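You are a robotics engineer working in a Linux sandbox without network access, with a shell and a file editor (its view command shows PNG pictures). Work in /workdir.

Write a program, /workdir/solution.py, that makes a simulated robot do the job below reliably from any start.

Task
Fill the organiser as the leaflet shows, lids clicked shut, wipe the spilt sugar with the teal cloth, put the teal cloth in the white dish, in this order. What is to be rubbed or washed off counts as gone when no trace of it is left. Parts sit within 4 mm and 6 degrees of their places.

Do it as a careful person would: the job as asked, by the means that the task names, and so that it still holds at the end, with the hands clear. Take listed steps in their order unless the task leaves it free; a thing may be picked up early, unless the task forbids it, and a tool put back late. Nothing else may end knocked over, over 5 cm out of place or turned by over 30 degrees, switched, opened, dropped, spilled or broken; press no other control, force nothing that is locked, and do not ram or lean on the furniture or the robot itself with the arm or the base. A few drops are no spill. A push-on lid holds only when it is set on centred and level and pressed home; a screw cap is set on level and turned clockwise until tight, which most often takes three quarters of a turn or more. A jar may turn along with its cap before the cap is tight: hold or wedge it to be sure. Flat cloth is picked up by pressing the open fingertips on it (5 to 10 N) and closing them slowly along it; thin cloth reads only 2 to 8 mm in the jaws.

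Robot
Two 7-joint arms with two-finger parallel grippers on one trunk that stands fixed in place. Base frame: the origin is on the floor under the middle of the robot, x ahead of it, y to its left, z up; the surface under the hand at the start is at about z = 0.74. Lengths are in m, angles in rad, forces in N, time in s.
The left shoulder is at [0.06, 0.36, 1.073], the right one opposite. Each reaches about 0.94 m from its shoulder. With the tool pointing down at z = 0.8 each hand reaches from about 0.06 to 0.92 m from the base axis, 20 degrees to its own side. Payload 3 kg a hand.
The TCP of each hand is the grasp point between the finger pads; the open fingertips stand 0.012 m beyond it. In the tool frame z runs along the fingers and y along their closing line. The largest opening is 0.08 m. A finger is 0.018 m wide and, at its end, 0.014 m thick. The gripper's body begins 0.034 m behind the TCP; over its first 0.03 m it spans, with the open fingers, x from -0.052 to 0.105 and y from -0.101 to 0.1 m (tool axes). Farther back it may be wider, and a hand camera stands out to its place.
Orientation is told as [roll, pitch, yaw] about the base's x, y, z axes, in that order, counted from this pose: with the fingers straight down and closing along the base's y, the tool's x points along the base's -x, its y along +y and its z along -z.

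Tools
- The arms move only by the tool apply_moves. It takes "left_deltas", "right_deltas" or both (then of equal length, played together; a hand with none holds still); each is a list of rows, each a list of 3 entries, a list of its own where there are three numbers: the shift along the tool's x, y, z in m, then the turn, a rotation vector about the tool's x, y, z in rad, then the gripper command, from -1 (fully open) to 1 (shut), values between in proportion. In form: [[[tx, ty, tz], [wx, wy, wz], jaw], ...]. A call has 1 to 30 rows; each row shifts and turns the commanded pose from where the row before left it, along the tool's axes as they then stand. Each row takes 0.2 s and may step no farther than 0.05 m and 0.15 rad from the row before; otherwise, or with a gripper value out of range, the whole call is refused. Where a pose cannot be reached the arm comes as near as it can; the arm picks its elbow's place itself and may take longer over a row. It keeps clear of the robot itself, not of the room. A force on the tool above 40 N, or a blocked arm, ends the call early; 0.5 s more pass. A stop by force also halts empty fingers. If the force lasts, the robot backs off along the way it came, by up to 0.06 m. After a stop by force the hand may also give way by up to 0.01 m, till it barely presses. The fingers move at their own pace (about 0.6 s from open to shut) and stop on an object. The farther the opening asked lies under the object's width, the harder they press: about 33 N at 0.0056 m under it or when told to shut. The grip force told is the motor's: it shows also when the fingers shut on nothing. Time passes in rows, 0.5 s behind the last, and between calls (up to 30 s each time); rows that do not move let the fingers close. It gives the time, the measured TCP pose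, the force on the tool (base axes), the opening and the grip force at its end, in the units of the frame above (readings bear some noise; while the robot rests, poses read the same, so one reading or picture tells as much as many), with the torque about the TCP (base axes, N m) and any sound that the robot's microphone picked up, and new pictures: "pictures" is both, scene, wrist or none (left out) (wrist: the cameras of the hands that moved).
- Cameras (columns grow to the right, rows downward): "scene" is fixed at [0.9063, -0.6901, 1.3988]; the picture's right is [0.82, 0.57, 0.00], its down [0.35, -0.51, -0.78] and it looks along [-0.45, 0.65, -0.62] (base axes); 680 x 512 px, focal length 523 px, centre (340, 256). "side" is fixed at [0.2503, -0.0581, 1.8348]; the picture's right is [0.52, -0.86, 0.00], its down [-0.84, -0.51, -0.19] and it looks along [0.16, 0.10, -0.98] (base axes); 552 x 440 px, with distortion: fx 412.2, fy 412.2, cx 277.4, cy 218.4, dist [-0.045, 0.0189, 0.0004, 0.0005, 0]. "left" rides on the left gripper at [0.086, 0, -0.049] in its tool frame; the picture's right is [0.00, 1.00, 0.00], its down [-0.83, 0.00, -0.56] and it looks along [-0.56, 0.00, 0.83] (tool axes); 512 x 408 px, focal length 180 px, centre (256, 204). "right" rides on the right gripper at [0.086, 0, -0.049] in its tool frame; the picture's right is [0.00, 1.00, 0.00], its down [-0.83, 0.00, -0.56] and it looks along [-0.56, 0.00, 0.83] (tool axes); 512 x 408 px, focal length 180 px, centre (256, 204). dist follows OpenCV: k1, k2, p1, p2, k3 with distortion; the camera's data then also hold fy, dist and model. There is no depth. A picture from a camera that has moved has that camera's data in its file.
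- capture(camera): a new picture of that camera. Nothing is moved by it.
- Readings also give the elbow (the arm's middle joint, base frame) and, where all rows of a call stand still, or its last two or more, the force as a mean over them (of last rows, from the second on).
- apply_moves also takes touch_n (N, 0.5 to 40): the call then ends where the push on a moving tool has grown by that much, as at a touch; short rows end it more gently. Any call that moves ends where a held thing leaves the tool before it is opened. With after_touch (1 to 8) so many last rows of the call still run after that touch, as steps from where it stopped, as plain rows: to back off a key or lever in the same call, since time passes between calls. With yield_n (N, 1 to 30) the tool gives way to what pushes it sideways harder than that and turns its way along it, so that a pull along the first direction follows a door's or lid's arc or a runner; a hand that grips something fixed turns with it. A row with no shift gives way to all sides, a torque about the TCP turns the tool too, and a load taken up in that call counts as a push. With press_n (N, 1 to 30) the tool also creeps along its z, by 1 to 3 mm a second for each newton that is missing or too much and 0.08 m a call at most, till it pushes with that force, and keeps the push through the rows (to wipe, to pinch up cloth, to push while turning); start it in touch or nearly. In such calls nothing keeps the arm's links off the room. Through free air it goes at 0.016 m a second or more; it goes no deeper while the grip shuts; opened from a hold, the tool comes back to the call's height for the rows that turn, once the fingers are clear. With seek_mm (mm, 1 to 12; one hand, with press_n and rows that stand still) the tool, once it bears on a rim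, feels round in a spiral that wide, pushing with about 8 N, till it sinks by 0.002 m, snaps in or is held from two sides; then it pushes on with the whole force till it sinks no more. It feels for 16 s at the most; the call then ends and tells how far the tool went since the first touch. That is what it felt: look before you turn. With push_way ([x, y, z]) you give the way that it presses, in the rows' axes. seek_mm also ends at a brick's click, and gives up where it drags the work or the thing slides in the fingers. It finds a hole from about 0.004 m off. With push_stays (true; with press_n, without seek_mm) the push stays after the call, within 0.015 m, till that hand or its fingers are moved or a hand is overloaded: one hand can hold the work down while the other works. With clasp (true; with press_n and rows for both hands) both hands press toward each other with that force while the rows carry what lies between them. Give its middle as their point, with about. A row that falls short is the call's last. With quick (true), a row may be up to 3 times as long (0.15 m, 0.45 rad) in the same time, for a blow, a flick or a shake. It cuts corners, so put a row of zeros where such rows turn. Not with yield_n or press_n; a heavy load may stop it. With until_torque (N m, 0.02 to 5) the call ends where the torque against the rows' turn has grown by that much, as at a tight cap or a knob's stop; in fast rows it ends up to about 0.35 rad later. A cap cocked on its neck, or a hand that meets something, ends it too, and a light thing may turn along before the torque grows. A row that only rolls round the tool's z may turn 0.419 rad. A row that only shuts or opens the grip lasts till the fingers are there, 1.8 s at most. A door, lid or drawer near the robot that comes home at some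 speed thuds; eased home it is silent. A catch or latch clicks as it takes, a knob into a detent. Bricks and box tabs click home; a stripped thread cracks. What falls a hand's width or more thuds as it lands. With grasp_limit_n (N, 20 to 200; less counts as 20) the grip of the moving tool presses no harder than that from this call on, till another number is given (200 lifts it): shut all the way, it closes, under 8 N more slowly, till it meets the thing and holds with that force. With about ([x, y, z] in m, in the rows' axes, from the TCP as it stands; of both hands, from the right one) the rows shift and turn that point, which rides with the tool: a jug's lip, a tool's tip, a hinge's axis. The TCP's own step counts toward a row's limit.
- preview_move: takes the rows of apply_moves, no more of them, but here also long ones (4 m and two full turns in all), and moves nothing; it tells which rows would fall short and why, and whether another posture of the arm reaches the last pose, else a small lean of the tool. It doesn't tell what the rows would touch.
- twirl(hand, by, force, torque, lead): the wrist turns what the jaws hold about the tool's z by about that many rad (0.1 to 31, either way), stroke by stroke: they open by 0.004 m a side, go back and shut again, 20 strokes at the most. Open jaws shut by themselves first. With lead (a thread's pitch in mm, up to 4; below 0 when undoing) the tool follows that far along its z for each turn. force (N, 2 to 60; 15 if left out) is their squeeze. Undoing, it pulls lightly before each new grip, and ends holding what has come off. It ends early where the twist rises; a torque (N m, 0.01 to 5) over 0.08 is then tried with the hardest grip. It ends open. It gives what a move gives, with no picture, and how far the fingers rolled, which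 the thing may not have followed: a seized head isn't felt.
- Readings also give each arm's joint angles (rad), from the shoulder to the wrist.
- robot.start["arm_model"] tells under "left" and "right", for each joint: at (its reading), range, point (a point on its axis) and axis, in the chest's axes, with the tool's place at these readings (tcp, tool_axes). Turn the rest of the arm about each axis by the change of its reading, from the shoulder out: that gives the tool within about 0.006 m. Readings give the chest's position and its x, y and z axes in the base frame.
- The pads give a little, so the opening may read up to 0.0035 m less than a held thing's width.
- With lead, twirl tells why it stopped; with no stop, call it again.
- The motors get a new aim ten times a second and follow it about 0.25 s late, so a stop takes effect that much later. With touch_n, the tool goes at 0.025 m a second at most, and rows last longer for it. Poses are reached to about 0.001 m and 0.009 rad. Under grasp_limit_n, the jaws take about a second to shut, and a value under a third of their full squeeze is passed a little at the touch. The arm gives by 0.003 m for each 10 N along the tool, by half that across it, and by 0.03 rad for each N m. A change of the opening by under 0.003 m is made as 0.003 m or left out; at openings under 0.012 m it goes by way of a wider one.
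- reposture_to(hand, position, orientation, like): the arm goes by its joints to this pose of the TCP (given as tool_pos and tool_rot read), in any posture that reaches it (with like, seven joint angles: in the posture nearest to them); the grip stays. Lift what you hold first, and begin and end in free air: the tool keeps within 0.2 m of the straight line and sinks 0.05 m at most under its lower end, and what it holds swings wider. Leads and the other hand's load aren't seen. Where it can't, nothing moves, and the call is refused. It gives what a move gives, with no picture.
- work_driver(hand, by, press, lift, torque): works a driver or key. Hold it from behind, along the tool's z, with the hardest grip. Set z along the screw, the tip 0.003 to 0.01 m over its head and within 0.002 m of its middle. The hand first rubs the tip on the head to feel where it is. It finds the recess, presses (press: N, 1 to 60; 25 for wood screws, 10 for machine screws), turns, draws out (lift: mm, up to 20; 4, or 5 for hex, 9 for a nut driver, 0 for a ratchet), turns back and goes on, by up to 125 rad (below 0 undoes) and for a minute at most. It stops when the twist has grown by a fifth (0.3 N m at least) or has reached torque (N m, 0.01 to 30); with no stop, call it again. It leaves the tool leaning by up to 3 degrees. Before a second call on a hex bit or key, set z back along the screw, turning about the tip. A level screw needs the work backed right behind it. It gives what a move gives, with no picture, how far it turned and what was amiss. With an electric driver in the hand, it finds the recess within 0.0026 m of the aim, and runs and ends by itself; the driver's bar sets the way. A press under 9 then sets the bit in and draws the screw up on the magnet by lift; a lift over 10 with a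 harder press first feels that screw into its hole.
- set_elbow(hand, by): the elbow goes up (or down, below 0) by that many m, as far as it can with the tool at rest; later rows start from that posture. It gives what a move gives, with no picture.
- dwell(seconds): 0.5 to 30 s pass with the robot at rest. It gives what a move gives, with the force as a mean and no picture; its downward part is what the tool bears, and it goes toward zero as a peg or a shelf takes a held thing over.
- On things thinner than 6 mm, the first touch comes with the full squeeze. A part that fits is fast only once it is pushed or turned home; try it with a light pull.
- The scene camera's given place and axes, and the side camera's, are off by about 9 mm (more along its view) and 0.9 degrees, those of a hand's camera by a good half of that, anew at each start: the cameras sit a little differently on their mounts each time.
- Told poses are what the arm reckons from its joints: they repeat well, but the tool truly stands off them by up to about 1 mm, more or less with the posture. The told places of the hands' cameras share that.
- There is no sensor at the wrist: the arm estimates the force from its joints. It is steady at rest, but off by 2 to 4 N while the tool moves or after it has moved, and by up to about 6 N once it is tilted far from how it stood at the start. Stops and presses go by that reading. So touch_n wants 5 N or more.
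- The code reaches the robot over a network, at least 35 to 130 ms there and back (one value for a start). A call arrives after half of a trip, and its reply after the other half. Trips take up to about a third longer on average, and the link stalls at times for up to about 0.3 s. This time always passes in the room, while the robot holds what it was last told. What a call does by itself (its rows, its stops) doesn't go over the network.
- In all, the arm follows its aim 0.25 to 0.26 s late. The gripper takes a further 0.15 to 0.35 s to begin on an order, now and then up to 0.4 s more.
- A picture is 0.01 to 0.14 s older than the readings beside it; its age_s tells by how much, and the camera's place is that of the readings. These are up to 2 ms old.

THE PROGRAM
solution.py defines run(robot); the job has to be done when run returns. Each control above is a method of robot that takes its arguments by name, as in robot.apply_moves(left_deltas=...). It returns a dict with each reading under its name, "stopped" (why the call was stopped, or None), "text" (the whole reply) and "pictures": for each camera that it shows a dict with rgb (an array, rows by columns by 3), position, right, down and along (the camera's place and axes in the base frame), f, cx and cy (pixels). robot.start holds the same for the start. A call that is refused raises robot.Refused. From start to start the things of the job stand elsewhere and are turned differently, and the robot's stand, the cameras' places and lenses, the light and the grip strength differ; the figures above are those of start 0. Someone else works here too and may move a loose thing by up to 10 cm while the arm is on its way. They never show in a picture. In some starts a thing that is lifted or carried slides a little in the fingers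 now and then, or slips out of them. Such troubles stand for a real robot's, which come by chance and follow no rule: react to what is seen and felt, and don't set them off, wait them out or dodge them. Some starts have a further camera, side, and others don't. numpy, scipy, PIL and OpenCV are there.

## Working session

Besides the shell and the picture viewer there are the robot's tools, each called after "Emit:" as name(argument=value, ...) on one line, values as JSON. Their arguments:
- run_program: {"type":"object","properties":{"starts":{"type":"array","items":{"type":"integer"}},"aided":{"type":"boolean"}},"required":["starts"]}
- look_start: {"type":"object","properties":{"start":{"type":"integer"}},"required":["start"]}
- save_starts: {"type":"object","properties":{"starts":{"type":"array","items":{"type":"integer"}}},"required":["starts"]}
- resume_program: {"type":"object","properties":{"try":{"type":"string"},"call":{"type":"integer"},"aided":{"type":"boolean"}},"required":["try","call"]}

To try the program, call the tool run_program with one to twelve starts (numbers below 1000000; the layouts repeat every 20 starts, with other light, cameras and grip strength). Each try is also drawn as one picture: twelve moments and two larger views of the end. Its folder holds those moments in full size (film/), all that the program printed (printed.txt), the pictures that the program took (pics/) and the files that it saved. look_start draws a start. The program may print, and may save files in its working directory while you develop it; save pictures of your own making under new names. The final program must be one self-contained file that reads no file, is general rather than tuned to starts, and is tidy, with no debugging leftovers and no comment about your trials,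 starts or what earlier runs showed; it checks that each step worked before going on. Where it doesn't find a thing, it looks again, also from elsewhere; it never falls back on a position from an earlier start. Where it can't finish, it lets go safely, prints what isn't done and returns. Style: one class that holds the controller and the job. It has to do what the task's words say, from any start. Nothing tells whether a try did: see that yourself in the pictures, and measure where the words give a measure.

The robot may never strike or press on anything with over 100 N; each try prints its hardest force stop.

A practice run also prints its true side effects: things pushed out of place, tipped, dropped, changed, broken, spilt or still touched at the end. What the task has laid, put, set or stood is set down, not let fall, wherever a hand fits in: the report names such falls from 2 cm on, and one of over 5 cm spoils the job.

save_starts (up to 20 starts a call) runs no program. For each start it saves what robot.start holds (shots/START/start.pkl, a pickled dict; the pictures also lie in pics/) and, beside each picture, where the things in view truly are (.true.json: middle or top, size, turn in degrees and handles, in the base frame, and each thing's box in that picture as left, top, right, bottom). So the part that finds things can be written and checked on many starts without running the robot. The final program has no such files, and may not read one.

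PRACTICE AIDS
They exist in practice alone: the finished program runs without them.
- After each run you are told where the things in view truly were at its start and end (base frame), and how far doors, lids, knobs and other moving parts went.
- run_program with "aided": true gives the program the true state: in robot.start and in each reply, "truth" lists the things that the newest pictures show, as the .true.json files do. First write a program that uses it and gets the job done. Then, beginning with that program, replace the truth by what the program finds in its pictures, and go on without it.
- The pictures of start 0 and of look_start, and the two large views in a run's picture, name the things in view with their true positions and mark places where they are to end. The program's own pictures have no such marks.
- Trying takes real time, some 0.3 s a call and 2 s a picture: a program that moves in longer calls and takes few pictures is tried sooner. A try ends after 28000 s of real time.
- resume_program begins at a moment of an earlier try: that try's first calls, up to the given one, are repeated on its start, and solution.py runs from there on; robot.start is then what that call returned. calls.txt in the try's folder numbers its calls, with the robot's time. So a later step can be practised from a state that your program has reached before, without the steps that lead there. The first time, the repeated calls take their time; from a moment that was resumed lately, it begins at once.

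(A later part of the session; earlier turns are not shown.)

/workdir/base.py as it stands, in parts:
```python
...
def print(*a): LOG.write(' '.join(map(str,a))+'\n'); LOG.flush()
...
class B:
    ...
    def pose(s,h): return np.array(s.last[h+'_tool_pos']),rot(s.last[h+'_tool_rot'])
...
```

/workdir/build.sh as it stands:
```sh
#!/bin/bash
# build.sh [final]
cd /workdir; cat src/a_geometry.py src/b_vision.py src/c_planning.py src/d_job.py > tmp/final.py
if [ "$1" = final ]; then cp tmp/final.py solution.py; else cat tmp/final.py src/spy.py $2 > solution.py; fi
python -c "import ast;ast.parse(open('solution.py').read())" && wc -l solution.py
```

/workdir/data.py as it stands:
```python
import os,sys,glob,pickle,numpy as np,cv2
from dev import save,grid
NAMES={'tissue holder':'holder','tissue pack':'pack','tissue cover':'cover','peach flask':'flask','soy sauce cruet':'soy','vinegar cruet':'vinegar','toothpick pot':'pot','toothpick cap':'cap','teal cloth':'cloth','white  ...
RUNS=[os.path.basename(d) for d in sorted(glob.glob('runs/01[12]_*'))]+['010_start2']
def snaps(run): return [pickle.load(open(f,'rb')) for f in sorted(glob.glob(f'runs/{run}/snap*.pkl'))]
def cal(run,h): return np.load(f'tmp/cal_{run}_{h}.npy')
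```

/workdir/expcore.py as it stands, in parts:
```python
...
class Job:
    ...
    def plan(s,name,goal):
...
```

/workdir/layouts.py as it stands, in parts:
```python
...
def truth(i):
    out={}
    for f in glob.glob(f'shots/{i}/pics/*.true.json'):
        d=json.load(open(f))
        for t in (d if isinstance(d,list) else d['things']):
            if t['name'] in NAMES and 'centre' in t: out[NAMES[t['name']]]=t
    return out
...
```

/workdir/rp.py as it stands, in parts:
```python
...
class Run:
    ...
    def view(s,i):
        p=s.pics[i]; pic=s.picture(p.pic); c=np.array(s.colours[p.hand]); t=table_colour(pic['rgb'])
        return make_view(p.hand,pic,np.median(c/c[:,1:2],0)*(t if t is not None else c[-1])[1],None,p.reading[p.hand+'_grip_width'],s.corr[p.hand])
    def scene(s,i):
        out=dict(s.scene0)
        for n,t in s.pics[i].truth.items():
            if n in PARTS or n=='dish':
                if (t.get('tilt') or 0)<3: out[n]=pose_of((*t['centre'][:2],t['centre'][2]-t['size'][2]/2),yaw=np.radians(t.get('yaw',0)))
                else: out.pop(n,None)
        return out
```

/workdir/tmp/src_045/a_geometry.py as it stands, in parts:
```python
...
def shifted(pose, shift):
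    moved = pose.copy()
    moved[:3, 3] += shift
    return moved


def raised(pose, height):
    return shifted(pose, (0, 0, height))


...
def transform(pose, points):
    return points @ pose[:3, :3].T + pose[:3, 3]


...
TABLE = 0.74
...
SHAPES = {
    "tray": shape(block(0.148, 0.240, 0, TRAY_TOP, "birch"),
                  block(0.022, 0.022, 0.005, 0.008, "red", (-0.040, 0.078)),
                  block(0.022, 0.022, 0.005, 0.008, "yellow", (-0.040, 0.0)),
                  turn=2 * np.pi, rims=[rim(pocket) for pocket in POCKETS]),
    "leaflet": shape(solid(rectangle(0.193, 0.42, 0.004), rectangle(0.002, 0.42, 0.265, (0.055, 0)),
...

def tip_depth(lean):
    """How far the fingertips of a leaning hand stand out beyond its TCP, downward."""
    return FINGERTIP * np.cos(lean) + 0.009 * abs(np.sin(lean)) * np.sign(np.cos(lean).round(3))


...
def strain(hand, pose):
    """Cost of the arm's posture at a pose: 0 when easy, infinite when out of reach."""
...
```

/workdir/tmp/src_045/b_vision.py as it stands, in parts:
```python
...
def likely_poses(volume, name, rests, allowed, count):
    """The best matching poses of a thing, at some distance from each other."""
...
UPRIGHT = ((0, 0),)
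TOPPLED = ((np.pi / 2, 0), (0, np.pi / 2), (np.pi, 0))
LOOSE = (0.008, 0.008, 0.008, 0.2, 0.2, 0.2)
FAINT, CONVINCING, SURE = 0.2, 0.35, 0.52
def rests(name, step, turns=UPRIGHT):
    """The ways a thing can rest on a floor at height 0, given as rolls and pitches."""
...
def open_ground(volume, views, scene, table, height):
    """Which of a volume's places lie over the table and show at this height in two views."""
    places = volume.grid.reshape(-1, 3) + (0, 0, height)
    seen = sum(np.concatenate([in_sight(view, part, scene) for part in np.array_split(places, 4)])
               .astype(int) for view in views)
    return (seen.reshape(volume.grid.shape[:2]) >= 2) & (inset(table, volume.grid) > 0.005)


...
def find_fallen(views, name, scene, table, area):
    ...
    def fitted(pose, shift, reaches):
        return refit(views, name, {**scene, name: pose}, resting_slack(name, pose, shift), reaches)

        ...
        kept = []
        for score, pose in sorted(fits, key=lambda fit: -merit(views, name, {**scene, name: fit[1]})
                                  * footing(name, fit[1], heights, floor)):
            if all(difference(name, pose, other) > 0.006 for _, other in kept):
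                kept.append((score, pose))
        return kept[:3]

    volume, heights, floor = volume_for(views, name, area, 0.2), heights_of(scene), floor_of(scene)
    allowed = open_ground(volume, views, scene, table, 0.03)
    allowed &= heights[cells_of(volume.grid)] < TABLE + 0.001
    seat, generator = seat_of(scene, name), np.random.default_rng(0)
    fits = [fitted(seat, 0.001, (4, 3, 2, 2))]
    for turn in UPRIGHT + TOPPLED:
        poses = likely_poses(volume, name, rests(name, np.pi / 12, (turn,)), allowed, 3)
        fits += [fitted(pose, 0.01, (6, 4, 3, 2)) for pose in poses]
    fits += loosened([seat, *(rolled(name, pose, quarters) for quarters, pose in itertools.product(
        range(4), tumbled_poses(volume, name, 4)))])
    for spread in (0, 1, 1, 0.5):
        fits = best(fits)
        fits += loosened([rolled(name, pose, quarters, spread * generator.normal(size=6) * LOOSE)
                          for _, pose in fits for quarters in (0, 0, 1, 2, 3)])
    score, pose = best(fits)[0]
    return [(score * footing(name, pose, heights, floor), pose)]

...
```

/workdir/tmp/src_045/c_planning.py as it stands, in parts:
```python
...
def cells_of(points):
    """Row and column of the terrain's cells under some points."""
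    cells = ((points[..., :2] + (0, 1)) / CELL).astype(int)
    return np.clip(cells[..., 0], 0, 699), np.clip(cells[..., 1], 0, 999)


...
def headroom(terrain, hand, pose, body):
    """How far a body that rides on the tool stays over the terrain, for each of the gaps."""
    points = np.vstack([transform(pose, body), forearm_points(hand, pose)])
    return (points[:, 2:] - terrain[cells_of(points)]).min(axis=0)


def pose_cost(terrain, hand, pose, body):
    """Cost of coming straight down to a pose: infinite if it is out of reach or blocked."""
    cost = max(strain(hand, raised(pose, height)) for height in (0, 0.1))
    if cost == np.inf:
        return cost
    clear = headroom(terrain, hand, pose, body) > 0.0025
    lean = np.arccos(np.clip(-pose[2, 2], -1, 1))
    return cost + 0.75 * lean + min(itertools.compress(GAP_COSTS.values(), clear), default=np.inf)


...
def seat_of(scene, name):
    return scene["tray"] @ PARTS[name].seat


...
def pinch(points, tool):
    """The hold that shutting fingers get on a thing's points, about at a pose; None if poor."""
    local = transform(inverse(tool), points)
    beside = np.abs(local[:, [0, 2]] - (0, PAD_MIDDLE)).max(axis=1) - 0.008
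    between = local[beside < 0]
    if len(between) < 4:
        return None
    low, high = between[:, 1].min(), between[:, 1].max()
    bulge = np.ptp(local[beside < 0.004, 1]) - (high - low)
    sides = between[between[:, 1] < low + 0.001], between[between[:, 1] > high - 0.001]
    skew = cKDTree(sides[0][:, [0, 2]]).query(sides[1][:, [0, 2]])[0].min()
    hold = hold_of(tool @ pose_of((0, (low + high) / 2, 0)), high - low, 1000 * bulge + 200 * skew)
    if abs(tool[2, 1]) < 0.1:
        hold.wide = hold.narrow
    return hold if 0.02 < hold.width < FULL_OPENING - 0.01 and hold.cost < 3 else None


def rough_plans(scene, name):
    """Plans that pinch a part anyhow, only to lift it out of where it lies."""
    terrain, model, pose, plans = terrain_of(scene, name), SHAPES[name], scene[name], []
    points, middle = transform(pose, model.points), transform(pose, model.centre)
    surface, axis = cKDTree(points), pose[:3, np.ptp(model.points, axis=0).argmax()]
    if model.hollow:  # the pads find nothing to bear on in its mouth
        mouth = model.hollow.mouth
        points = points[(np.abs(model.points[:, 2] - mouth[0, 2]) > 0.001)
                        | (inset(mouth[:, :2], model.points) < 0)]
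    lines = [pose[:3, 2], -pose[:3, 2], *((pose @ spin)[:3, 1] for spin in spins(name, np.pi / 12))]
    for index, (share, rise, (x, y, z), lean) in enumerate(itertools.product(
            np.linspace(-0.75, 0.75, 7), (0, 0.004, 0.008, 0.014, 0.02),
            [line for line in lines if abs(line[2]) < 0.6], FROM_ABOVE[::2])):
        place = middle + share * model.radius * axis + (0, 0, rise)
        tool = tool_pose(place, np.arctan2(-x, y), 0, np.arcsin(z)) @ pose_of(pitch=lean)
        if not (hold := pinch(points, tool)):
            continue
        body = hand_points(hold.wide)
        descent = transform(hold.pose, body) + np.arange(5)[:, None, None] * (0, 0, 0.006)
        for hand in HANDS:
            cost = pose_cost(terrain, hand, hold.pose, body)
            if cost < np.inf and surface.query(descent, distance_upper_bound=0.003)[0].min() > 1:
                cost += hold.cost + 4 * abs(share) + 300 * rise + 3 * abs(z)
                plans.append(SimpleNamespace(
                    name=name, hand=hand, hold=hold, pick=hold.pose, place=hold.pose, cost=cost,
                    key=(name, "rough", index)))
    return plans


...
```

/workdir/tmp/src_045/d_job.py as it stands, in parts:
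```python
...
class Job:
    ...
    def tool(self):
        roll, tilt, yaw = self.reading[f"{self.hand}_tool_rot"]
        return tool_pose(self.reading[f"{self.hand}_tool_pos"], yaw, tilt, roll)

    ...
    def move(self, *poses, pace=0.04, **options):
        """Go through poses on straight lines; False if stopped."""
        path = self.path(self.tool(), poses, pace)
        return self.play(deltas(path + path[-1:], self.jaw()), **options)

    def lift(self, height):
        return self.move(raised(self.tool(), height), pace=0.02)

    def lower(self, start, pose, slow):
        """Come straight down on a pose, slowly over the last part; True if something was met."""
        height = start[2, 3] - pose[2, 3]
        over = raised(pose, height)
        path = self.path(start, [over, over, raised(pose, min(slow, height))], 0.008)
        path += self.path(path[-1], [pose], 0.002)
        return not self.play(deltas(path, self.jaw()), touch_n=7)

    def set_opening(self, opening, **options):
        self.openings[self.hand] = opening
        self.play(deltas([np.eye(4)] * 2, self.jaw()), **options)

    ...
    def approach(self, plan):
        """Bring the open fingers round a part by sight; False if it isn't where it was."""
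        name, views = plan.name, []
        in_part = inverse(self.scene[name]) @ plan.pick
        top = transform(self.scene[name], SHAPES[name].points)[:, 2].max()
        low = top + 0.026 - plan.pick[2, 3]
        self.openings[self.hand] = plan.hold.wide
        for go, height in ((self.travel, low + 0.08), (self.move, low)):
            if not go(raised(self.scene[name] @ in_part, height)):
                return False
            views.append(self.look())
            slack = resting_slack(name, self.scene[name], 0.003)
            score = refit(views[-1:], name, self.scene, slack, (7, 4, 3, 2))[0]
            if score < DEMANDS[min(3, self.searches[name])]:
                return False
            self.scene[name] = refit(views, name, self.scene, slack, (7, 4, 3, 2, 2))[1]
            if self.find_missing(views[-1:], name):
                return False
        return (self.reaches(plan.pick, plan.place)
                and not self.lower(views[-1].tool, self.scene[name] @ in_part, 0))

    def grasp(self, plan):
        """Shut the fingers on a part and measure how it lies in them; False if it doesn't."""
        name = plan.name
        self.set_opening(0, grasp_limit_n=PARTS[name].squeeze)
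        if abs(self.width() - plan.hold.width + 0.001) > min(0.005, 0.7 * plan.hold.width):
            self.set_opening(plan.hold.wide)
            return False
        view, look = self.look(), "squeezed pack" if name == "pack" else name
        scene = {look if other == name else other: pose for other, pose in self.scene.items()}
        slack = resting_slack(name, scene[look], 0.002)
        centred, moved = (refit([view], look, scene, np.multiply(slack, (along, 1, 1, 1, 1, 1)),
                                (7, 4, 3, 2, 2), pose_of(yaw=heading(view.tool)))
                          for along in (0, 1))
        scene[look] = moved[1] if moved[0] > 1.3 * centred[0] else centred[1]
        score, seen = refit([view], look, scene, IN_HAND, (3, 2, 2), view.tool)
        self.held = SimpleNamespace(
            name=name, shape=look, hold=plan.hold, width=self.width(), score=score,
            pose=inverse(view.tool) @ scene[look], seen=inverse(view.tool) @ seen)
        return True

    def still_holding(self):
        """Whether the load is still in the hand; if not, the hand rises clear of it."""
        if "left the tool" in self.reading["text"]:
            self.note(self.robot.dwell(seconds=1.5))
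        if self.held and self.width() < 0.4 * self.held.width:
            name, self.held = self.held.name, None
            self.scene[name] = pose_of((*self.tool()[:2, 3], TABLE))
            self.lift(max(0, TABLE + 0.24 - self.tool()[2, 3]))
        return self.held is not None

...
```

```bash
cd /workdir && grep -n "def raised" -A4 src/a_geometry.py && python - <<'E'
import re
def sub(f,a,b):
    s=open(f).read(); assert s.count(a)==1,(f,a,s.count(a)); open(f,'w').write(s.replace(a,b))
sub('src/b_vision.py','''    allowed = open_ground(volume, views, scene, table, 0.03)
    allowed &= heights[cells_of(volume.grid)] < TABLE + 0.001
    seat, generator = seat_of(scene, name), np.random.default_rng(0)
    fits = [fitted(seat, 0.001, (4, 3, 2, 2))]
    for turn in UPRIGHT + TOPPLED:
        poses = likely_poses(volume, name, rests(name, np.pi / 12, (turn,)), allowed, 3)
        fits += [fitted(pose, 0.01, (6, 4, 3, 2)) for pose in poses]
''','''    ground = heights[cells_of(volume.grid)] - TABLE
    bare = open_ground(volume, views, scene, table, 0.03) & (ground < 0.001)
    poses = []
    for turn in UPRIGHT + TOPPLED:
        poses += likely_poses(volume, name, rests(name, np.pi / 12, (turn,)), bare, 3)
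    for other in sorted(scene.keys() & FLAT_TOPPED):
        top = transform(scene[other], SHAPES[other].points)[:, 2].max() - TABLE
        on_top = [raised(rest, top) for rest in rests(name, np.pi / 12)]
        poses += likely_poses(volume, name, on_top, abs(ground - top) < 0.002, 1)
    seat, generator = seat_of(scene, name), np.random.default_rng(0)
    fits = [fitted(seat, 0.001, (4, 3, 2, 2))]
    fits += [fitted(pose, 0.01, (6, 4, 3, 2)) for pose in poses]
''')
sub('src/b_vision.py','''LOOSE = (0.008''','''FLAT_TOPPED = {"tray", "holder", "pack", "cover"}
LOOSE = (0.008''')
sub('src/c_planning.py','''    """Cost of coming straight down to a pose: infinite if it is out of reach or blocked."""
    cost = max(strain(hand, raised(pose, height)) for height in (0, 0.1))
    if cost == np.inf:
        return cost
    clear = headroom(terrain, hand, pose, body) > 0.0025
''','''    """Cost of coming down to a pose: infinite if it is out of reach or blocked."""
    cost = max(strain(hand, raised(pose, height)) for height in (0, 0.1))
    if cost == np.inf:
        return cost
    way = [backed(pose, height) for height in (0, 0.02, 0.04)] if abs(pose[2, 1]) > 0.1 else [pose]
    clear = np.min([headroom(terrain, hand, step, body) for step in way], axis=0) > 0.0025
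''')
sub('src/c_planning.py','''    if abs(tool[2, 1]) < 0.1:
        hold.wide = hold.narrow
''','''    hold.wide = hold.narrow
''')
sub('src/c_planning.py','''        descent = transform(hold.pose, body) + np.arange(5)[:, None, None] * (0, 0, 0.006)
''','''        descent = [transform(backed(hold.pose, height), body) for height in 0.006 * np.arange(5)]
''')
sub('src/d_job.py','''    def lower(self, start, pose, slow):
        """Come straight down on a pose, slowly over the last part; True if something was met."""
        height = start[2, 3] - pose[2, 3]
        over = raised(pose, height)
        path = self.path(start, [over, over, raised(pose, min(slow, height))], 0.008)
''','''    def lower(self, start, pose, slow, above=raised):
        """Come down on a pose, slowly over the last part; True if something was met."""
        height = start[2, 3] - pose[2, 3]
        over = above(pose, height)
        path = self.path(start, [over, over, above(pose, min(slow, height))], 0.008)
''')
sub('src/d_job.py','''if not go(raised(self.scene[name] @ in_part, height)):''','''if not go(backed(self.scene[name] @ in_part, height)):''')
sub('src/d_job.py','''self.scene[name] @ in_part, 0))''','''self.scene[name] @ in_part, 0, backed))''')
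sub('src/d_job.py','''            self.set_opening(plan.hold.wide)
            return False
        view, look''','''            self.set_opening(plan.hold.wide)
            self.move(backed(self.tool(), 0.04), pace=0.008)
            self.rise_clear()
            return False
        view, look''')
sub('src/d_job.py','''            self.lift(max(0, TABLE + 0.24 - self.tool()[2, 3]))
''','''            self.rise_clear()
''')
sub('src/d_job.py','''    def lower(self, start''','''    def rise_clear(self):
        """Go straight up till even a part that hangs on a finger is over the others."""
        self.lift(max(0, TABLE + 0.24 - self.tool()[2, 3]))

    def lower(self, start''')
s=open('src/a_geometry.py').read()
i=s.index('def tip_depth')
s=s[:i]+'''def backed(pose, height):
    """A tool's pose drawn back up by some height, in the plane between its fingers."""
    up = (0, 0, 1) - pose[2, 1] * pose[:3, 1]
    return shifted(pose, height * up / up[2])


'''+s[i:]
open('src/a_geometry.py','w').write(s)
E
./build.sh; awk 'length>100' src/[a-d]*.py; python tmp/ff.py 045_94:holder:30; cat tmp/cov.py
```

```text
52:def raised(pose, height):
53-    return shifted(pose, (0, 0, height))
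54-
55-
56-def inverse(pose):
2120 solution.py
045_94:holder:30 truth [0.679, 0.129, 0.799] 0 -42.0 11.4s
    0.56 [0.08 0.86 0.75] tilt 0
  -> [0.08 0.86 0.75] tilt 0
# cov.py SEED N [names]: which kind of plan exists for parts that fell near their seats
import sys; sys.path.insert(0,'.')
exec(open('rp.py').read())
from layouts import truth
def layout(k):
    T=truth(k); sc={}; x,y=np.array(T['sugar']['centre'][:2])
    sc['tray']=pose_of((x+.175,y+.025,TABLE))
    for n,t in T.items():
        if n in PARTS or n in('dish','cloth'): sc[n]=pose_of((*t['centre'][:2],TABLE),yaw=np.radians(t.get('yaw',0))*(n!='cloth'))
    f=glob.glob(f'runs/03[78]_start{100+k}/pics')
    if 'leaflet' in T: sc['leaflet']=pose_of((*T['leaflet']['centre'][:2],TABLE),yaw=np.radians(T['leaflet']['yaw']+90))
    else: sc['leaflet']=pose_of((x+.46,y+0.05,TABLE))
    x0=x-0.125; table=np.array([(x0,y-0.6),(x0+0.7,y-0.6),(x0+0.7,y+0.6),(x0,y+0.6)])
    if inset(table,np.array([x+.2,y,0]))<0: table=table[::-1]
    return sc,table
def settle(name,rest,xy,H):
    P=SHAPES[name].points[::2]; c=transform(rest,SHAPES[name].centre); best=None
    for a,b in itertools.product(np.radians(np.arange(-40,41,4)),repeat=2):
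        T=pose_of((*xy,0),roll=a,pitch=b)@pose_of(-c)@rest; Q=transform(T,P)
        z=(H[cells_of(Q)]-Q[:,2]).max()
        if best is None or z+1e-5*(abs(a)+abs(b))<best[0]: best=(z+1e-5*(abs(a)+abs(b)),raised(T,z),max(abs(a),abs(b)))
    return best
def cases(seed,N,names):
    g=np.random.default_rng(seed)
    while N:
        k=int(g.integers(20)); sc,table=layout(k); name=names[int(g.integers(len(names)))]
        for n in list(PARTS)[:list(PARTS).index(name)]: sc[n]=seat_of(sc,n)
        r=g.uniform(0.03,0.14); a=g.uniform(0,2*np.pi); xy=seat_of(sc,name)[:2,3]+r*np.array([np.cos(a),np.sin(a)])
        turn=(UPRIGHT+TOPPLED+TOPPLED[:1])[int(g.integers(5))]
        rest=pose_of(yaw=g.uniform(0,6.28))@rests(name,7,(turn,))[0]
        z,T,tilt=settle(name,rest,xy,heights_of(sc,name))
        if tilt>0.62 or z-TABLE>SHAPES[name].radius*0.4+0.035 or transform(T,SHAPES[name].points)[:,2].min()>TABLE+0.02: continue
        sc[name]=T; N-=1; yield k,name,sc,table,turn,tilt
if __name__=='__main__':
    names=sys.argv[3:] or list(PARTS); C=Counter(); bad=[]
    for k,name,sc,table,turn,tilt in cases(int(sys.argv[1]),int(sys.argv[2]),names):
        kind='seat' if seat_plans(sc,name) else 'relay' if relay_plans(sc,table,name) else 'tipped' if relay_plans(sc,table,name,True) else 'rough' if rough_plans(sc,name) else 'drag' if drag_plans(sc,table,name) else 'NONE'
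        C[kind]+=1
        if kind in('drag','NONE'):
            bad.append((k,name,sc,table)); print(k,name,kind,np.degrees(turn),'tilt %.0f'%np.degrees(tilt),(transform(sc[name],SHAPES[name].centre)*1000).round(),'tray x %.2f'%sc['tray'][0,3],'leaflet %.2f'%(sc['leaflet'][0,3]-.0965),flush=True)
            pickle.dump(bad,open(f'tmp/bad{sys.argv[1]}.pkl','wb'))
    print(C)
```

```bash
cd /workdir; cat tmp/res.py tmp/stop.py; sed -n 50,89p src/spy.py | cut -c1-220; (time python tmp/cov.py 1 60 holder pack cover) 2>&1 | tail -20
```

```text
# resume helper: holder and pack seated, cover dropped near its seat

SEARCH_ORDER = tuple(n for n in SEARCH_ORDER if n not in ('cover','holder','pack'))
_survey = Job.survey
def survey(self):
    _survey(self)
    for n in ('holder','pack'): self.scene[n] = seat_of(self.scene, n)
    self.scene['cover'] = raised(seat_of(self.scene,'cover'),0); self.locate('cover')
Job.survey = survey
_bring=Job.bring_on
def bring_on(self,name):
    pickle.dump((self.scene,self.table),open('scene_%d.pkl'%self.robot.n,'wb')); return _bring(self,name)
Job.bring_on=bring_on
_next=Job.next_part
def next_part(self):
    n=_next(self)
    if n==globals().get('STOPAT','flask'): raise RuntimeError('practice ends here')
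    return n
Job.next_part=next_part
STEPS={n:STEPS[n] for n in list(PARTS)[:list(PARTS).index(globals().get('STOPAT','flask'))]}
def trace(name):
    f=getattr(Job,name)
    def g(self,*a,**k):
        JOB[0]=self; quiet=name in('recognise','find_missing','measure_hold','reaches','choose','seated')
        if not quiet: log('>',name,*map(show,a))
        DEPTH[0]+=1; t=time.process_time(); before=self.held and self.held.pose
        try: r=f(self,*a,**k)
        finally: DEPTH[0]-=1
        ex=''
        if name=='recognise' and a[0] in self.scene: ex=terr(a[0],self.scene[a[0]])
        if name=='calibrate' and r: C=self.mounts[a[0]].camera; ex=f3(C[:3,3])+f3(Rotation.from_matrix(C[:3,:3]).as_rotvec(),57.3)+terr('tray',self.scene['tray'])
        if name=='measure_hold': h=self.held; ex='ev %.2f/%.2f '%(evidence([a[0]],h.shape,{**{n:p for n,p in self.scene.items() if n!=h.name},h.shape:a[0].tool@h.seen}),h.score)+terr(self.held.name,a[0].tool@self.held.po
        if name=='bring_on' and a[0] in TRUTH: ex='RESULT '+terr(a[0],seat_of(self.scene,a[0]))
        if not(name=='find_missing' and not r): log('<',name,show(a[0]) if a and quiet else '','FAIL' if r is False or r is np.False_ else show(r),ex,'cpu %.1f'%(time.process_time()-t))
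        return r
    setattr(Job,name,g)
for _n in ('survey calibrate recognise locate look_closely find_missing choose bring_on drag approach grasp measure_hold set_down release press_home inspect_organiser take_cloth wipe_up_sugar rub put_cloth_in_dish dish_i
_refit=refit
def refit(views,name,scene,*a,**k):
    r=_refit(views,name,scene,*a,**k); who=sys._getframe(1).f_code.co_name
    if who=='confirm': who=sys._getframe(2).f_code.co_name
    if who in('approach','grasp','release','inspect_organiser','dish_is_under') or who=="find_missing" and r[0]<0.4 or who=='<genexpr>' and sys._getframe(2).f_code.co_name=='release' and r[0]>0.6 or globals().get('VERBOS
        log('fit',who,name,'ev %.2f'%r[0],'moved',f3((r[1]-scene[name])[:3,3]),terr(name,r[1]))
    return r
def _finder(f):
    def g(views,name,*a):
        r=sorted(f(views,name,*a),key=lambda e:-e[0]); c=lambda P:transform(P,SHAPES[name].centre)
        other=[e[0] for e in r if np.linalg.norm(c(e[1])-c(r[0][1]))>0.015]
        if r: log('found',name,'%.2f'%r[0][0],'next %.2f'%max(other,default=0),f3(c(r[0][1])))
        return r
    return g
find_standing=_finder(find_standing); find_fallen=_finder(find_fallen)
_sugar=find_sugar
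def find_sugar(*a):
    r=_sugar(*a); log('sugar',len(r),f3(r.min(0)[:2])+f3(r.max(0)[:2]) if len(r) else '',TRUTH.get('sugar',{}).get('centre')); return r
def run(robot):
    job=Job(Spy(robot)); JOB[0]=job
    try: job.run()
    except Exception: log(traceback.format_exc()); raise
    import resource; log('END',sorted(STEPS.keys()-job.done),'cpu %.0f'%time.process_time(),'rss',resource.getrusage(0).ru_maxrss//1024)
1 cover drag [180.   0.] tilt 16 [778.  45. 772.] tray x 0.67 leaflet 0.86
6 cover drag [90.  0.] tilt 28 [806. -86. 788.] tray x 0.72 leaflet 0.91
5 pack drag [90.  0.] tilt 0 [860.  44. 760.] tray x 0.72 leaflet 0.91
Counter({'relay': 30, 'seat': 19, 'rough': 8, 'drag': 3})

real	2m20.365s
user	2m19.274s
sys	0m1.035s
```

```bash
cd /workdir && ./build.sh dev "tmp/res.py tmp/stop.py"; sed -n 152,156p runs/045_start93/calls.txt | cut -c1-200
```

```text
2140 solution.py
152 320.9 s capture
153 324.2 s apply_moves
154 324.2 s capture
155 338.3 s apply_moves
156 339.1 s apply_moves
```

Emit:
resume_program(try="045_start93", call=156, aided=true)

```text
start 93: the program ran to its end; ended at 598 s after 100 calls; force stops 0; side effects: none; picture: runs/046_start93/film.png
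truly, at the start (base frame, m): tissue holder middle [0.654, 0.168, 0.755], turned -107.0 degrees; tissue pack middle [0.615, 0.019, 0.763], turned -95.0 degrees; peach flask middle [0.464, -0.129, 0.8], turned -168.0 degrees; soy sauce cruet middle [0.52, -0.303, 0.783], turned -135.0 degrees; vinegar cruet middle [0.536, -0.034, 0.783], turned -143.0 degrees; toothpick pot middle [0.562, -0.448, 0.77], turned 0.0 degrees; tissue cover middle [0.523, 0.128, 0.762], turned 1.0 degrees; toothpick cap middle [0.714, -0.184, 0.752], turned -156.0 degrees; teal cloth middle [0.528, 0.291, 0.745], its own corners [[0.474, 0.343, 0.741], [0.472, 0.337, 0.744], [0.471, 0.335, 0.746], [0.479, 0.341, 0.749]], 28% lying open; spilt sugar middle [0.545, -0.05, 0.74], turned 90.0 degrees; white dish top [0.716, -0.381, 0.743], turned 68.0 degrees; white dish middle [0.716, -0.381, 0.748], turned -112.0 degrees
truly, at the end (base frame, m): tissue holder middle [0.755, 0.017, 0.761], turned -90.0 degrees; tissue pack middle [0.755, 0.017, 0.773], turned -90.0 degrees; peach flask middle [0.464, -0.129, 0.8], turned -168.0 degrees; soy sauce cruet middle [0.52, -0.303, 0.783], turned -135.0 degrees; vinegar cruet middle [0.536, -0.034, 0.783], turned -143.0 degrees; toothpick pot middle [0.562, -0.448, 0.77], turned 0.0 degrees; tissue cover middle [0.755, 0.017, 0.784], turned -90.0 degrees; toothpick cap middle [0.714, -0.184, 0.752], turned -156.0 degrees; teal cloth middle [0.528, 0.291, 0.745], its own corners [[0.474, 0.343, 0.741], [0.472, 0.337, 0.744], [0.471, 0.335, 0.746], [0.479, 0.341, 0.749]], 28% lying open; spilt sugar middle [0.545, -0.05, 0.74], turned 90.0 degrees; white dish top [0.716, -0.381, 0.743], turned 68.0 degrees
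Stopped: practice ends here.
```

```bash
cd /workdir; python an3.py 046; awk '/> bring_on cover/,0' runs/046_start93/log.txt | cut -c1-200 | head -50
```

```text
== 046_start93 Stopped: practice ends here. 
> bring_on cover
  #66  right=30 t 524.2 [339.9 -579.6 1100.3] [0.0 0.2 -0.2] F [1.8 0.4 0.3] w 0.08 q3 2.24  
  #67  right=2 t 525.2 [340.0 -579.7 1100.3] [0.0 0.2 -0.1] F [1.8 0.4 0.2] w 0.08 q3 2.24  
  #68 reposture_to hand=right position=3 orientation=3 like=7 t 531.5 [339.7 -580.0 1100.1] [-0.2 0.1 0.1] F [0.3 -0.3 0.0] w 0.08 q3 -0.01  
 < choose list31 plan(('cover', 'right', 4) seat c1.4 81/1>90/0 [753.3 17.8 792.0])  cpu 0.1
 > approach plan(('cover', 'right', 4) seat c1.4 81/1>90/0 [753.3 17.8 792.0])
  #71  right=30 t 538.3 [563.9 36.5 929.0] [-18.8 0.5 75.1] F [-0.8 -0.6 1.9] w 0.08 q3 0.73  
  #72  right=5 t 539.9 [579.8 80.7 910.7] [-20.1 0.6 80.4] F [-0.3 -0.1 1.0] w 0.08 q3 0.68  
  #73 pic 26 right
  fit approach cover ev 0.90 moved [0.7 0.2 0.1] err[-0.4 -0.1 -0.9][-0.5] tilt 20/21
  fit approach cover ev 0.90 moved [0.7 0.2 0.0] err[-0.4 -0.1 -1.0][-0.5] tilt 20/21
  #74  right=4 t 541.5 [607.9 76.1 825.9] [-20.2 0.8 80.8] F [-0.1 0.1 1.5] w 0.08 q3 0.58  
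  #75 pic 27 right
  fit approach cover ev 0.92 moved [0.1 0.3 0.5] err[-0.5 -0.0 -0.5][-0.3] tilt 20/21
  fit approach cover ev 0.96 moved [-0.0 0.2 0.4] err[-0.5 -0.1 -0.6][-0.3] tilt 20/21
  #77  touch_n=7 right=11 t 545.1 [626.0 74.0 778.8] [-20.2 0.8 80.8] F [0.5 -0.8 1.7] w 0.08 q3 0.53  
 < approach  True  cpu 0.3
 > grasp plan(('cover', 'right', 4) seat c1.4 81/1>90/0 [753.3 17.8 792.0])
  #78  grasp_limit_n=40 right=1 t 546.8 [626.0 73.9 778.9] [-20.2 0.8 80.8] F [0.4 -0.7 1.7] w 0.059 q3 0.53  
  #79 pic 28 right
  fit grasp cover ev 0.84 moved [-0.0 -0.0 0.0] err[0.3 -0.2 -0.1][-0.3] tilt 20/20
 < grasp  True  cpu 0.1
 > set_down . 0.033
  #81  right=13 t 550.5 [752.9 17.3 845.1] [0.2 0.4 90.1] F [0.2 0.1 0.3] w 0.059 q3 0.71  
  #82 pic 29 right
  < measure_hold . True ev 0.98/0.84 err[-0.5 -0.0 0.0][-0.3] cpu 0.2
  #83  touch_n=7 right=27 t 557.2 [754.4 18.0 794.1] [-0.2 0.4 90.6] F [0.1 -0.4 1.8] w 0.059 q3 0.67 STOP 
 < set_down  True  cpu 0.4
 > release .
  #84  right=1 t 558.4 [754.2 17.9 793.8] [-0.2 0.4 90.6] F [0.3 -0.5 1.0] w 0.071 q3 0.67  
  #85  right=4 t 559.7 [754.4 18.2 802.1] [-0.2 0.4 90.6] F [0.7 -1.4 -1.5] w 0.071 q3 0.68  
  #86 pic 30 right
  fit release cover ev 0.55 moved [0.1 -0.3 0.0] err[-0.6 0.5 -1.2][1.0]
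  #87  right=4 t 561.4 [754.5 19.3 851.8] [-0.2 0.4 90.6] F [1.3 -0.8 -0.2] w 0.071 q3 0.69  
 < release  True  cpu 0.2
< bring_on  None RESULT err[-0.7 0.8 -1.2][0.1] cpu 1.3
> press_home cover
  #88  right=30 t 568.1 [393.2 -503.3 1077.6] [-0.2 -0.1 11.6] F [0.5 0.1 -0.9] w 0.071 q3 0.47  
  #89  right=7 t 570.0 [340.4 -580.6 1101.4] [-0.1 -0.3 0.3] F [1.0 0.8 -0.9] w 0.071 q3 0.35  
 < choose list11 plan(('cover', 'left', 'press')  c0.5 -89/-9>-89/-9 [753.5 10.5 818.9])  cpu 0.1
 #92  left=30 t 577.9 [713.7 65.6 896.4] [0.1 -8.1 -80.1] F [-0.9 -0.4 2.0] w 0.0282 q3 -0.23  
 #93  left=7 t 579.8 [754.1 11.1 839.6] [0.1 -9.2 -88.9] F [1.2 -0.7 0.5] w 0.0282 q3 -0.18  
 #94  left=4 t 581.2 [753.8 9.6 821.7] [0.0 -8.6 -88.9] F [1.3 0.1 1.7] w 0.0282 q3 -0.17  
 #95  touch_n=12 left=25 t 584.1 [753.5 10.4 820.7] [0.0 -9.1 -88.9] F [1.7 -0.7 2.1] w 0.0282 q3 -0.17 STOP 
 #96  left=2 t 585.0 [752.5 11.3 821.4] [0.0 -9.1 -88.9] F [2.1 -0.4 0.9] w 0.0282 q3 -0.16  
 #97  touch_n=22 left=24 t 588.8 [754.5 10.4 819.6] [0.0 -9.0 -89.4] F [1.6 0.1 3.9] w 0.0284 q3 -0.16 STOP ['heard: snap']
 #98  left=4 t 590.2 [753.8 10.4 868.5] [0.0 -9.1 -89.4] F [0.9 -0.1 1.1] w 0.0282 q3 -0.16  
< press_home  True  cpu 0.2
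> let_go
< let_go  None  cpu 0.0
```

```bash
cd /workdir && awk '/^ *#100 /,/^ *#132 /' runs/045_start89/log.txt | cut -c1-210 | grep -v "fit approach" | head -60; echo ======; awk '/^ *#122 /,/^ *#146 /' runs/045_start95/log.txt | cut -c1-210 | grep -v "fit approach"
```

```text
======
  #122  left=19 t 252.9 [706.0 365.0 868.9] [1.9 54.2 -58.0] F [-0.7 -0.5 1.1] w 0.042 q3 0.09  
  #123 pic 40 left
  < measure_hold . True ev 0.51/0.43 err[-1.5 2.5 4.8][15.4] tilt 90/91 HOLD CHANGED[8.7 0.0 -0.5] cpu 0.1
  #124  touch_n=7 left=11 t 255.7 [708.7 363.9 848.5] [1.4 49.7 -59.0] F [-0.5 0.5 0.5] w 0.042 q3 0.10 STOP 
 < set_down  True  cpu 0.3
 > release .
  #125  left=1 t 256.9 [708.7 363.9 848.6] [1.4 49.7 -59.0] F [-0.5 0.6 1.0] w 0.057 q3 0.10  
  #126  left=3 t 258.1 [708.9 364.0 856.4] [1.4 49.7 -59.0] F [0.5 -0.3 -0.5] w 0.057 q3 0.10  
  #127 pic 41 left
  fit release pack ev 0.95 moved [0.7 -2.1 0.0] err[-0.2 -0.2 -0.3][4.2] tilt 90/90
  #128  left=4 t 259.7 [708.8 364.1 907.2] [1.5 49.7 -59.0] F [0.3 0.6 0.0] w 0.057 q3 0.10  
 < release  True  cpu 0.2
< bring_on  None RESULT err[53.2 -260.9 -24.5][59.1] tilt 0/90 cpu 4.3
> bring_on pack
 < choose list8 plan(('pack', 'left', 0) seat c4.7 -150/45>-90/-45 [754.2 119.6 794.8])  cpu 0.0
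 > approach plan(('pack', 'left', 0) seat c4.7 -150/45>-90/-45 [754.2 119.6 794.8])
  #131  left=17 t 264.0 [680.4 366.7 956.9] [0.4 44.8 -149.2] F [1.3 -0.1 3.8] w 0.065 q3 0.08  
  #132 pic 42 left
  #133  left=3 t 265.3 [680.5 365.7 877.8] [-0.2 44.9 -150.1] F [1.3 -0.1 1.9] w 0.065 q3 0.07  
  #134 pic 43 left
  #136  touch_n=7 left=14 t 270.1 [682.2 365.1 798.7] [0.2 45.3 -149.3] F [1.1 0.1 2.7] w 0.065 q3 0.10  
 < approach  True  cpu 0.3
 > grasp plan(('pack', 'left', 0) seat c4.7 -150/45>-90/-45 [754.2 119.6 794.8])
  #137  grasp_limit_n=20 left=1 t 272.7 [682.3 365.0 798.7] [0.2 45.3 -149.4] F [0.2 0.9 4.8] w 0.0372 q3 0.10  
  #138 pic 44 left
  fit grasp squeezed pack ev 0.75 moved [-1.0 -0.4 -0.5] err[-1.7 -1.3 -1.1][8.9] tilt 88/90
 < grasp  True  cpu 0.1
 > set_down . 0.027
  #140  left=19 t 277.4 [754.5 120.4 841.9] [1.2 -44.6 -90.5] F [3.0 0.8 3.9] w 0.0372 q3 0.86  
  #141 pic 45 left
  < measure_hold . FAIL ev 0.02/0.75 err[0.8 -2.3 -46.8][0.2] HOLD CHANGED[33.2 -0.6 33.6] cpu 0.1
 < set_down  FAIL  cpu 0.4
 > let_go
  #143  left=15 t 281.4 [759.2 303.3 862.0] [1.1 -44.6 -90.5] F [3.2 0.3 0.7] w 0.0372 q3 0.86  
  #144  touch_n=7 left=30 t 287.9 [760.3 303.5 810.6] [1.1 -44.6 -90.5] F [2.4 0.3 1.8] w 0.0372 q3 0.82  
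  #145  touch_n=7 left=27 t 291.6 [760.7 303.8 786.6] [1.1 -44.6 -90.5] F [2.7 1.0 1.7] w 0.0372 q3 0.80 STOP 
  #146  left=1 t 292.7 [760.7 303.7 786.5] [1.1 -44.6 -90.5] F [2.7 0.9 1.9] w 0.0653 q3 0.80  
```

```bash
cd /workdir && grep -n "measure_hold . FAIL" -B14 -A8 runs/045_start89/log.txt | cut -c1-200 | grep -v "fit approach"; cat rp.py | head -60; python - <<'E'
exec(open('rp.py').read())
ims=[]
for run,idx in (('045_start95',(44,45)),('045_start89',(37,38))):
    R=Run(run); ims.append(np.hstack([R.view(i).image for i in idx]))
    for i in idx: print(run,i,R.pics[i].truth['pack'])
cv2.imwrite('tmp/b.png',np.clip(np.vstack(ims)*1.3,0,255).astype(np.uint8)[...,::-1])
E
```

```text
199-  #115  left=3 t 257.6 [518.6 70.1 877.4] [0.1 54.0 29.1] F [0.4 1.0 0.8] w 0.0652 q3 -0.00  
200-  #116 pic 36 left
203-  #118  touch_n=7 left=14 t 262.6 [520.1 69.9 797.5] [0.1 53.9 29.2] F [0.9 0.7 0.4] w 0.0652 q3 0.01  
204- < approach  True  cpu 0.4
205- > grasp plan(('pack', 'left', 1) seat c1.6 30/54>-90/-36 [703.5 20.7 795.0])
206-  #119  grasp_limit_n=20 left=1 t 264.8 [519.4 69.4 797.6] [0.1 53.9 29.2] F [1.1 0.9 -0.3] w 0.0374 q3 0.01  
207-  #120 pic 37 left
208-  fit grasp squeezed pack ev 0.63 moved [-0.1 -0.2 0.3] err[-0.6 -1.4 -1.0][-87.0] tilt 90/90
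209- < grasp  True  cpu 0.1
210- > set_down . 0.027
211-  #122  left=24 t 270.5 [705.1 20.8 842.1] [-1.0 -36.2 -89.7] F [-0.3 0.8 -1.8] w 0.037 q3 0.61  
212-  #123 pic 38 left
213:  < measure_hold . FAIL ev 0.04/0.63 err[-1.3 -0.1 -47.4][-0.3] HOLD CHANGED[27.9 0.7 38.1] cpu 0.1
214- < set_down  FAIL  cpu 0.3
215- > let_go
216-  #125  left=15 t 274.6 [741.2 200.8 863.2] [-1.2 -36.2 -89.2] F [0.4 1.4 -1.4] w 0.037 q3 0.61  
217-  #126  touch_n=7 left=30 t 281.2 [739.7 201.4 811.6] [-1.2 -36.2 -89.2] F [-0.8 1.7 -1.3] w 0.037 q3 0.58  
218-  #127  touch_n=7 left=28 t 284.8 [739.8 201.4 787.5] [-1.2 -36.2 -89.2] F [0.0 1.6 -1.3] w 0.037 q3 0.57 STOP 
219-  #128  left=1 t 286.0 [739.8 201.4 787.5] [-1.2 -36.2 -89.2] F [-0.1 1.3 -1.4] w 0.0652 q3 0.57  
220- < let_go  None  cpu 0.1
221- > locate pack
import os,sys,glob,pickle,time
exec(''.join(open(f'src/{f}.py').read() for f in('a_geometry','b_vision','c_planning','d_job')))
from dev import save,grid
from data import NAMES
np.set_printoptions(suppress=True,precision=2,linewidth=200)
def vec(P): return np.r_[P[:3,3]*1000,np.degrees(Rotation.from_matrix(P[:3,:3]).as_rotvec())]
def draw(v,scene,names=None,k=2,crop=None):
    im=cv2.resize(np.clip(v.image*(0.6+0.4*v.clear[...,None])*1.2,0,255).astype(np.uint8),None,fx=k,fy=k,interpolation=cv2.INTER_CUBIC)
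    for n in (scene if names is None else names):
        e,ch=visible_edges(v,n,scene)
        for p,c in zip(project(v,transform(scene[n],e[:,0])),ch): cv2.circle(im,tuple(np.round(((p+0.5)*k-0.5)*16).astype(int)),8,(0,255,0) if c>=0 else (255,0,255),-1,cv2.LINE_AA,4)
    if crop:
        p=project(v,transform(scene[crop[0]],SHAPES[crop[0]].centre)); im=cv2.getRectSubPix(im,(crop[1],crop[2]),tuple(float(x) for x in np.clip(p*k,0,(512*k,408*k))))
    return im
class Run:
    def __init__(s,name):
        s.dir=glob.glob(f'runs/{name}')[0]; s.calls=[]; s.pics=[]; truth={}; last=None
        with open(s.dir+'/rec.pkl','rb') as f:
            while True:
                try: c=pickle.load(f)
                except EOFError: break
                s.calls.append(c)
                truth={**truth,**{NAMES[t['name']]:t for t in c[2].get('truth') or [] if 'centre' in t and t['name'] in NAMES}}
                if 'left_tool_pos' in c[2]: last=c[2]
                if c[0]=='capture': s.pics.append(SimpleNamespace(hand=c[1]['camera'],pic=c[2]['pictures'][c[1]['camera']],truth=truth,reading=last,call=len(s.calls)-1))
        cache=s.dir+'/survey2.pkl'
        if not os.path.exists(cache):
            j=Job(s.robot()); j.survey(); pickle.dump((j.mounts,j.scene,j.table,j.table_colours),open(cache,'wb'))
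        s.corr,s.scene0,s.table,s.colours=pickle.load(open(cache,'rb'))
    def picture(s,p): return {**p,'rgb':cv2.imdecode(p['rgb'],1)}
    def robot(s):
        it=iter(s.calls[1:]); run=s
        class R:
            Refused=KeyError; start=s.calls[0][2]
            def __getattr__(r,name):
                def call(**k):
                    while True:
                        n,_,d=next(it)
                        if n==name: return {**d,'pictures':{c:run.picture(p) for c,p in d['pictures'].items()}}
                return call
        return R()
    def rgb(s,i): return s.picture(s.pics[i].pic)['rgb']
    def view(s,i):
        p=s.pics[i]; pic=s.picture(p.pic); c=np.array(s.colours[p.hand]); t=table_colour(pic['rgb'])
        return make_view(p.hand,pic,np.median(c/c[:,1:2],0)*(t if t is not None else c[-1])[1],None,p.reading[p.hand+'_grip_width'],s.corr[p.hand])
    def scene(s,i):
        out=dict(s.scene0)
        for n,t in s.pics[i].truth.items():
            if n in PARTS or n=='dish':
                if (t.get('tilt') or 0)<3: out[n]=pose_of((*t['centre'][:2],t['centre'][2]-t['size'][2]/2),yaw=np.radians(t.get('yaw',0)))
                else: out.pop(n,None)
        return out
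045_start95 44 {'name': 'tissue pack', 'centre': [0.702, 0.378, 0.797], 'size': [0.113, 0.041, 0.046], 'yaw': -158.0, 'tilt': 90, 'foot_top_z': [0.74, 0.853]}
045_start95 45 {'name': 'tissue pack', 'centre': [0.754, 0.119, 0.818], 'size': [0.113, 0.041, 0.046], 'yaw': 90.0, 'tilt': 0, 'foot_top_z': [0.795, 0.841]}
045_start89 37 {'name': 'tissue pack', 'centre': [0.499, 0.058, 0.797], 'size': [0.113, 0.041, 0.046], 'yaw': -66.0, 'tilt': 90, 'foot_top_z': [0.74, 0.853]}
045_start89 38 {'name': 'tissue pack', 'centre': [0.706, 0.02, 0.818], 'size': [0.113, 0.041, 0.046], 'yaw': 90.0, 'tilt': 0, 'foot_top_z': [0.794, 0.841]}
```

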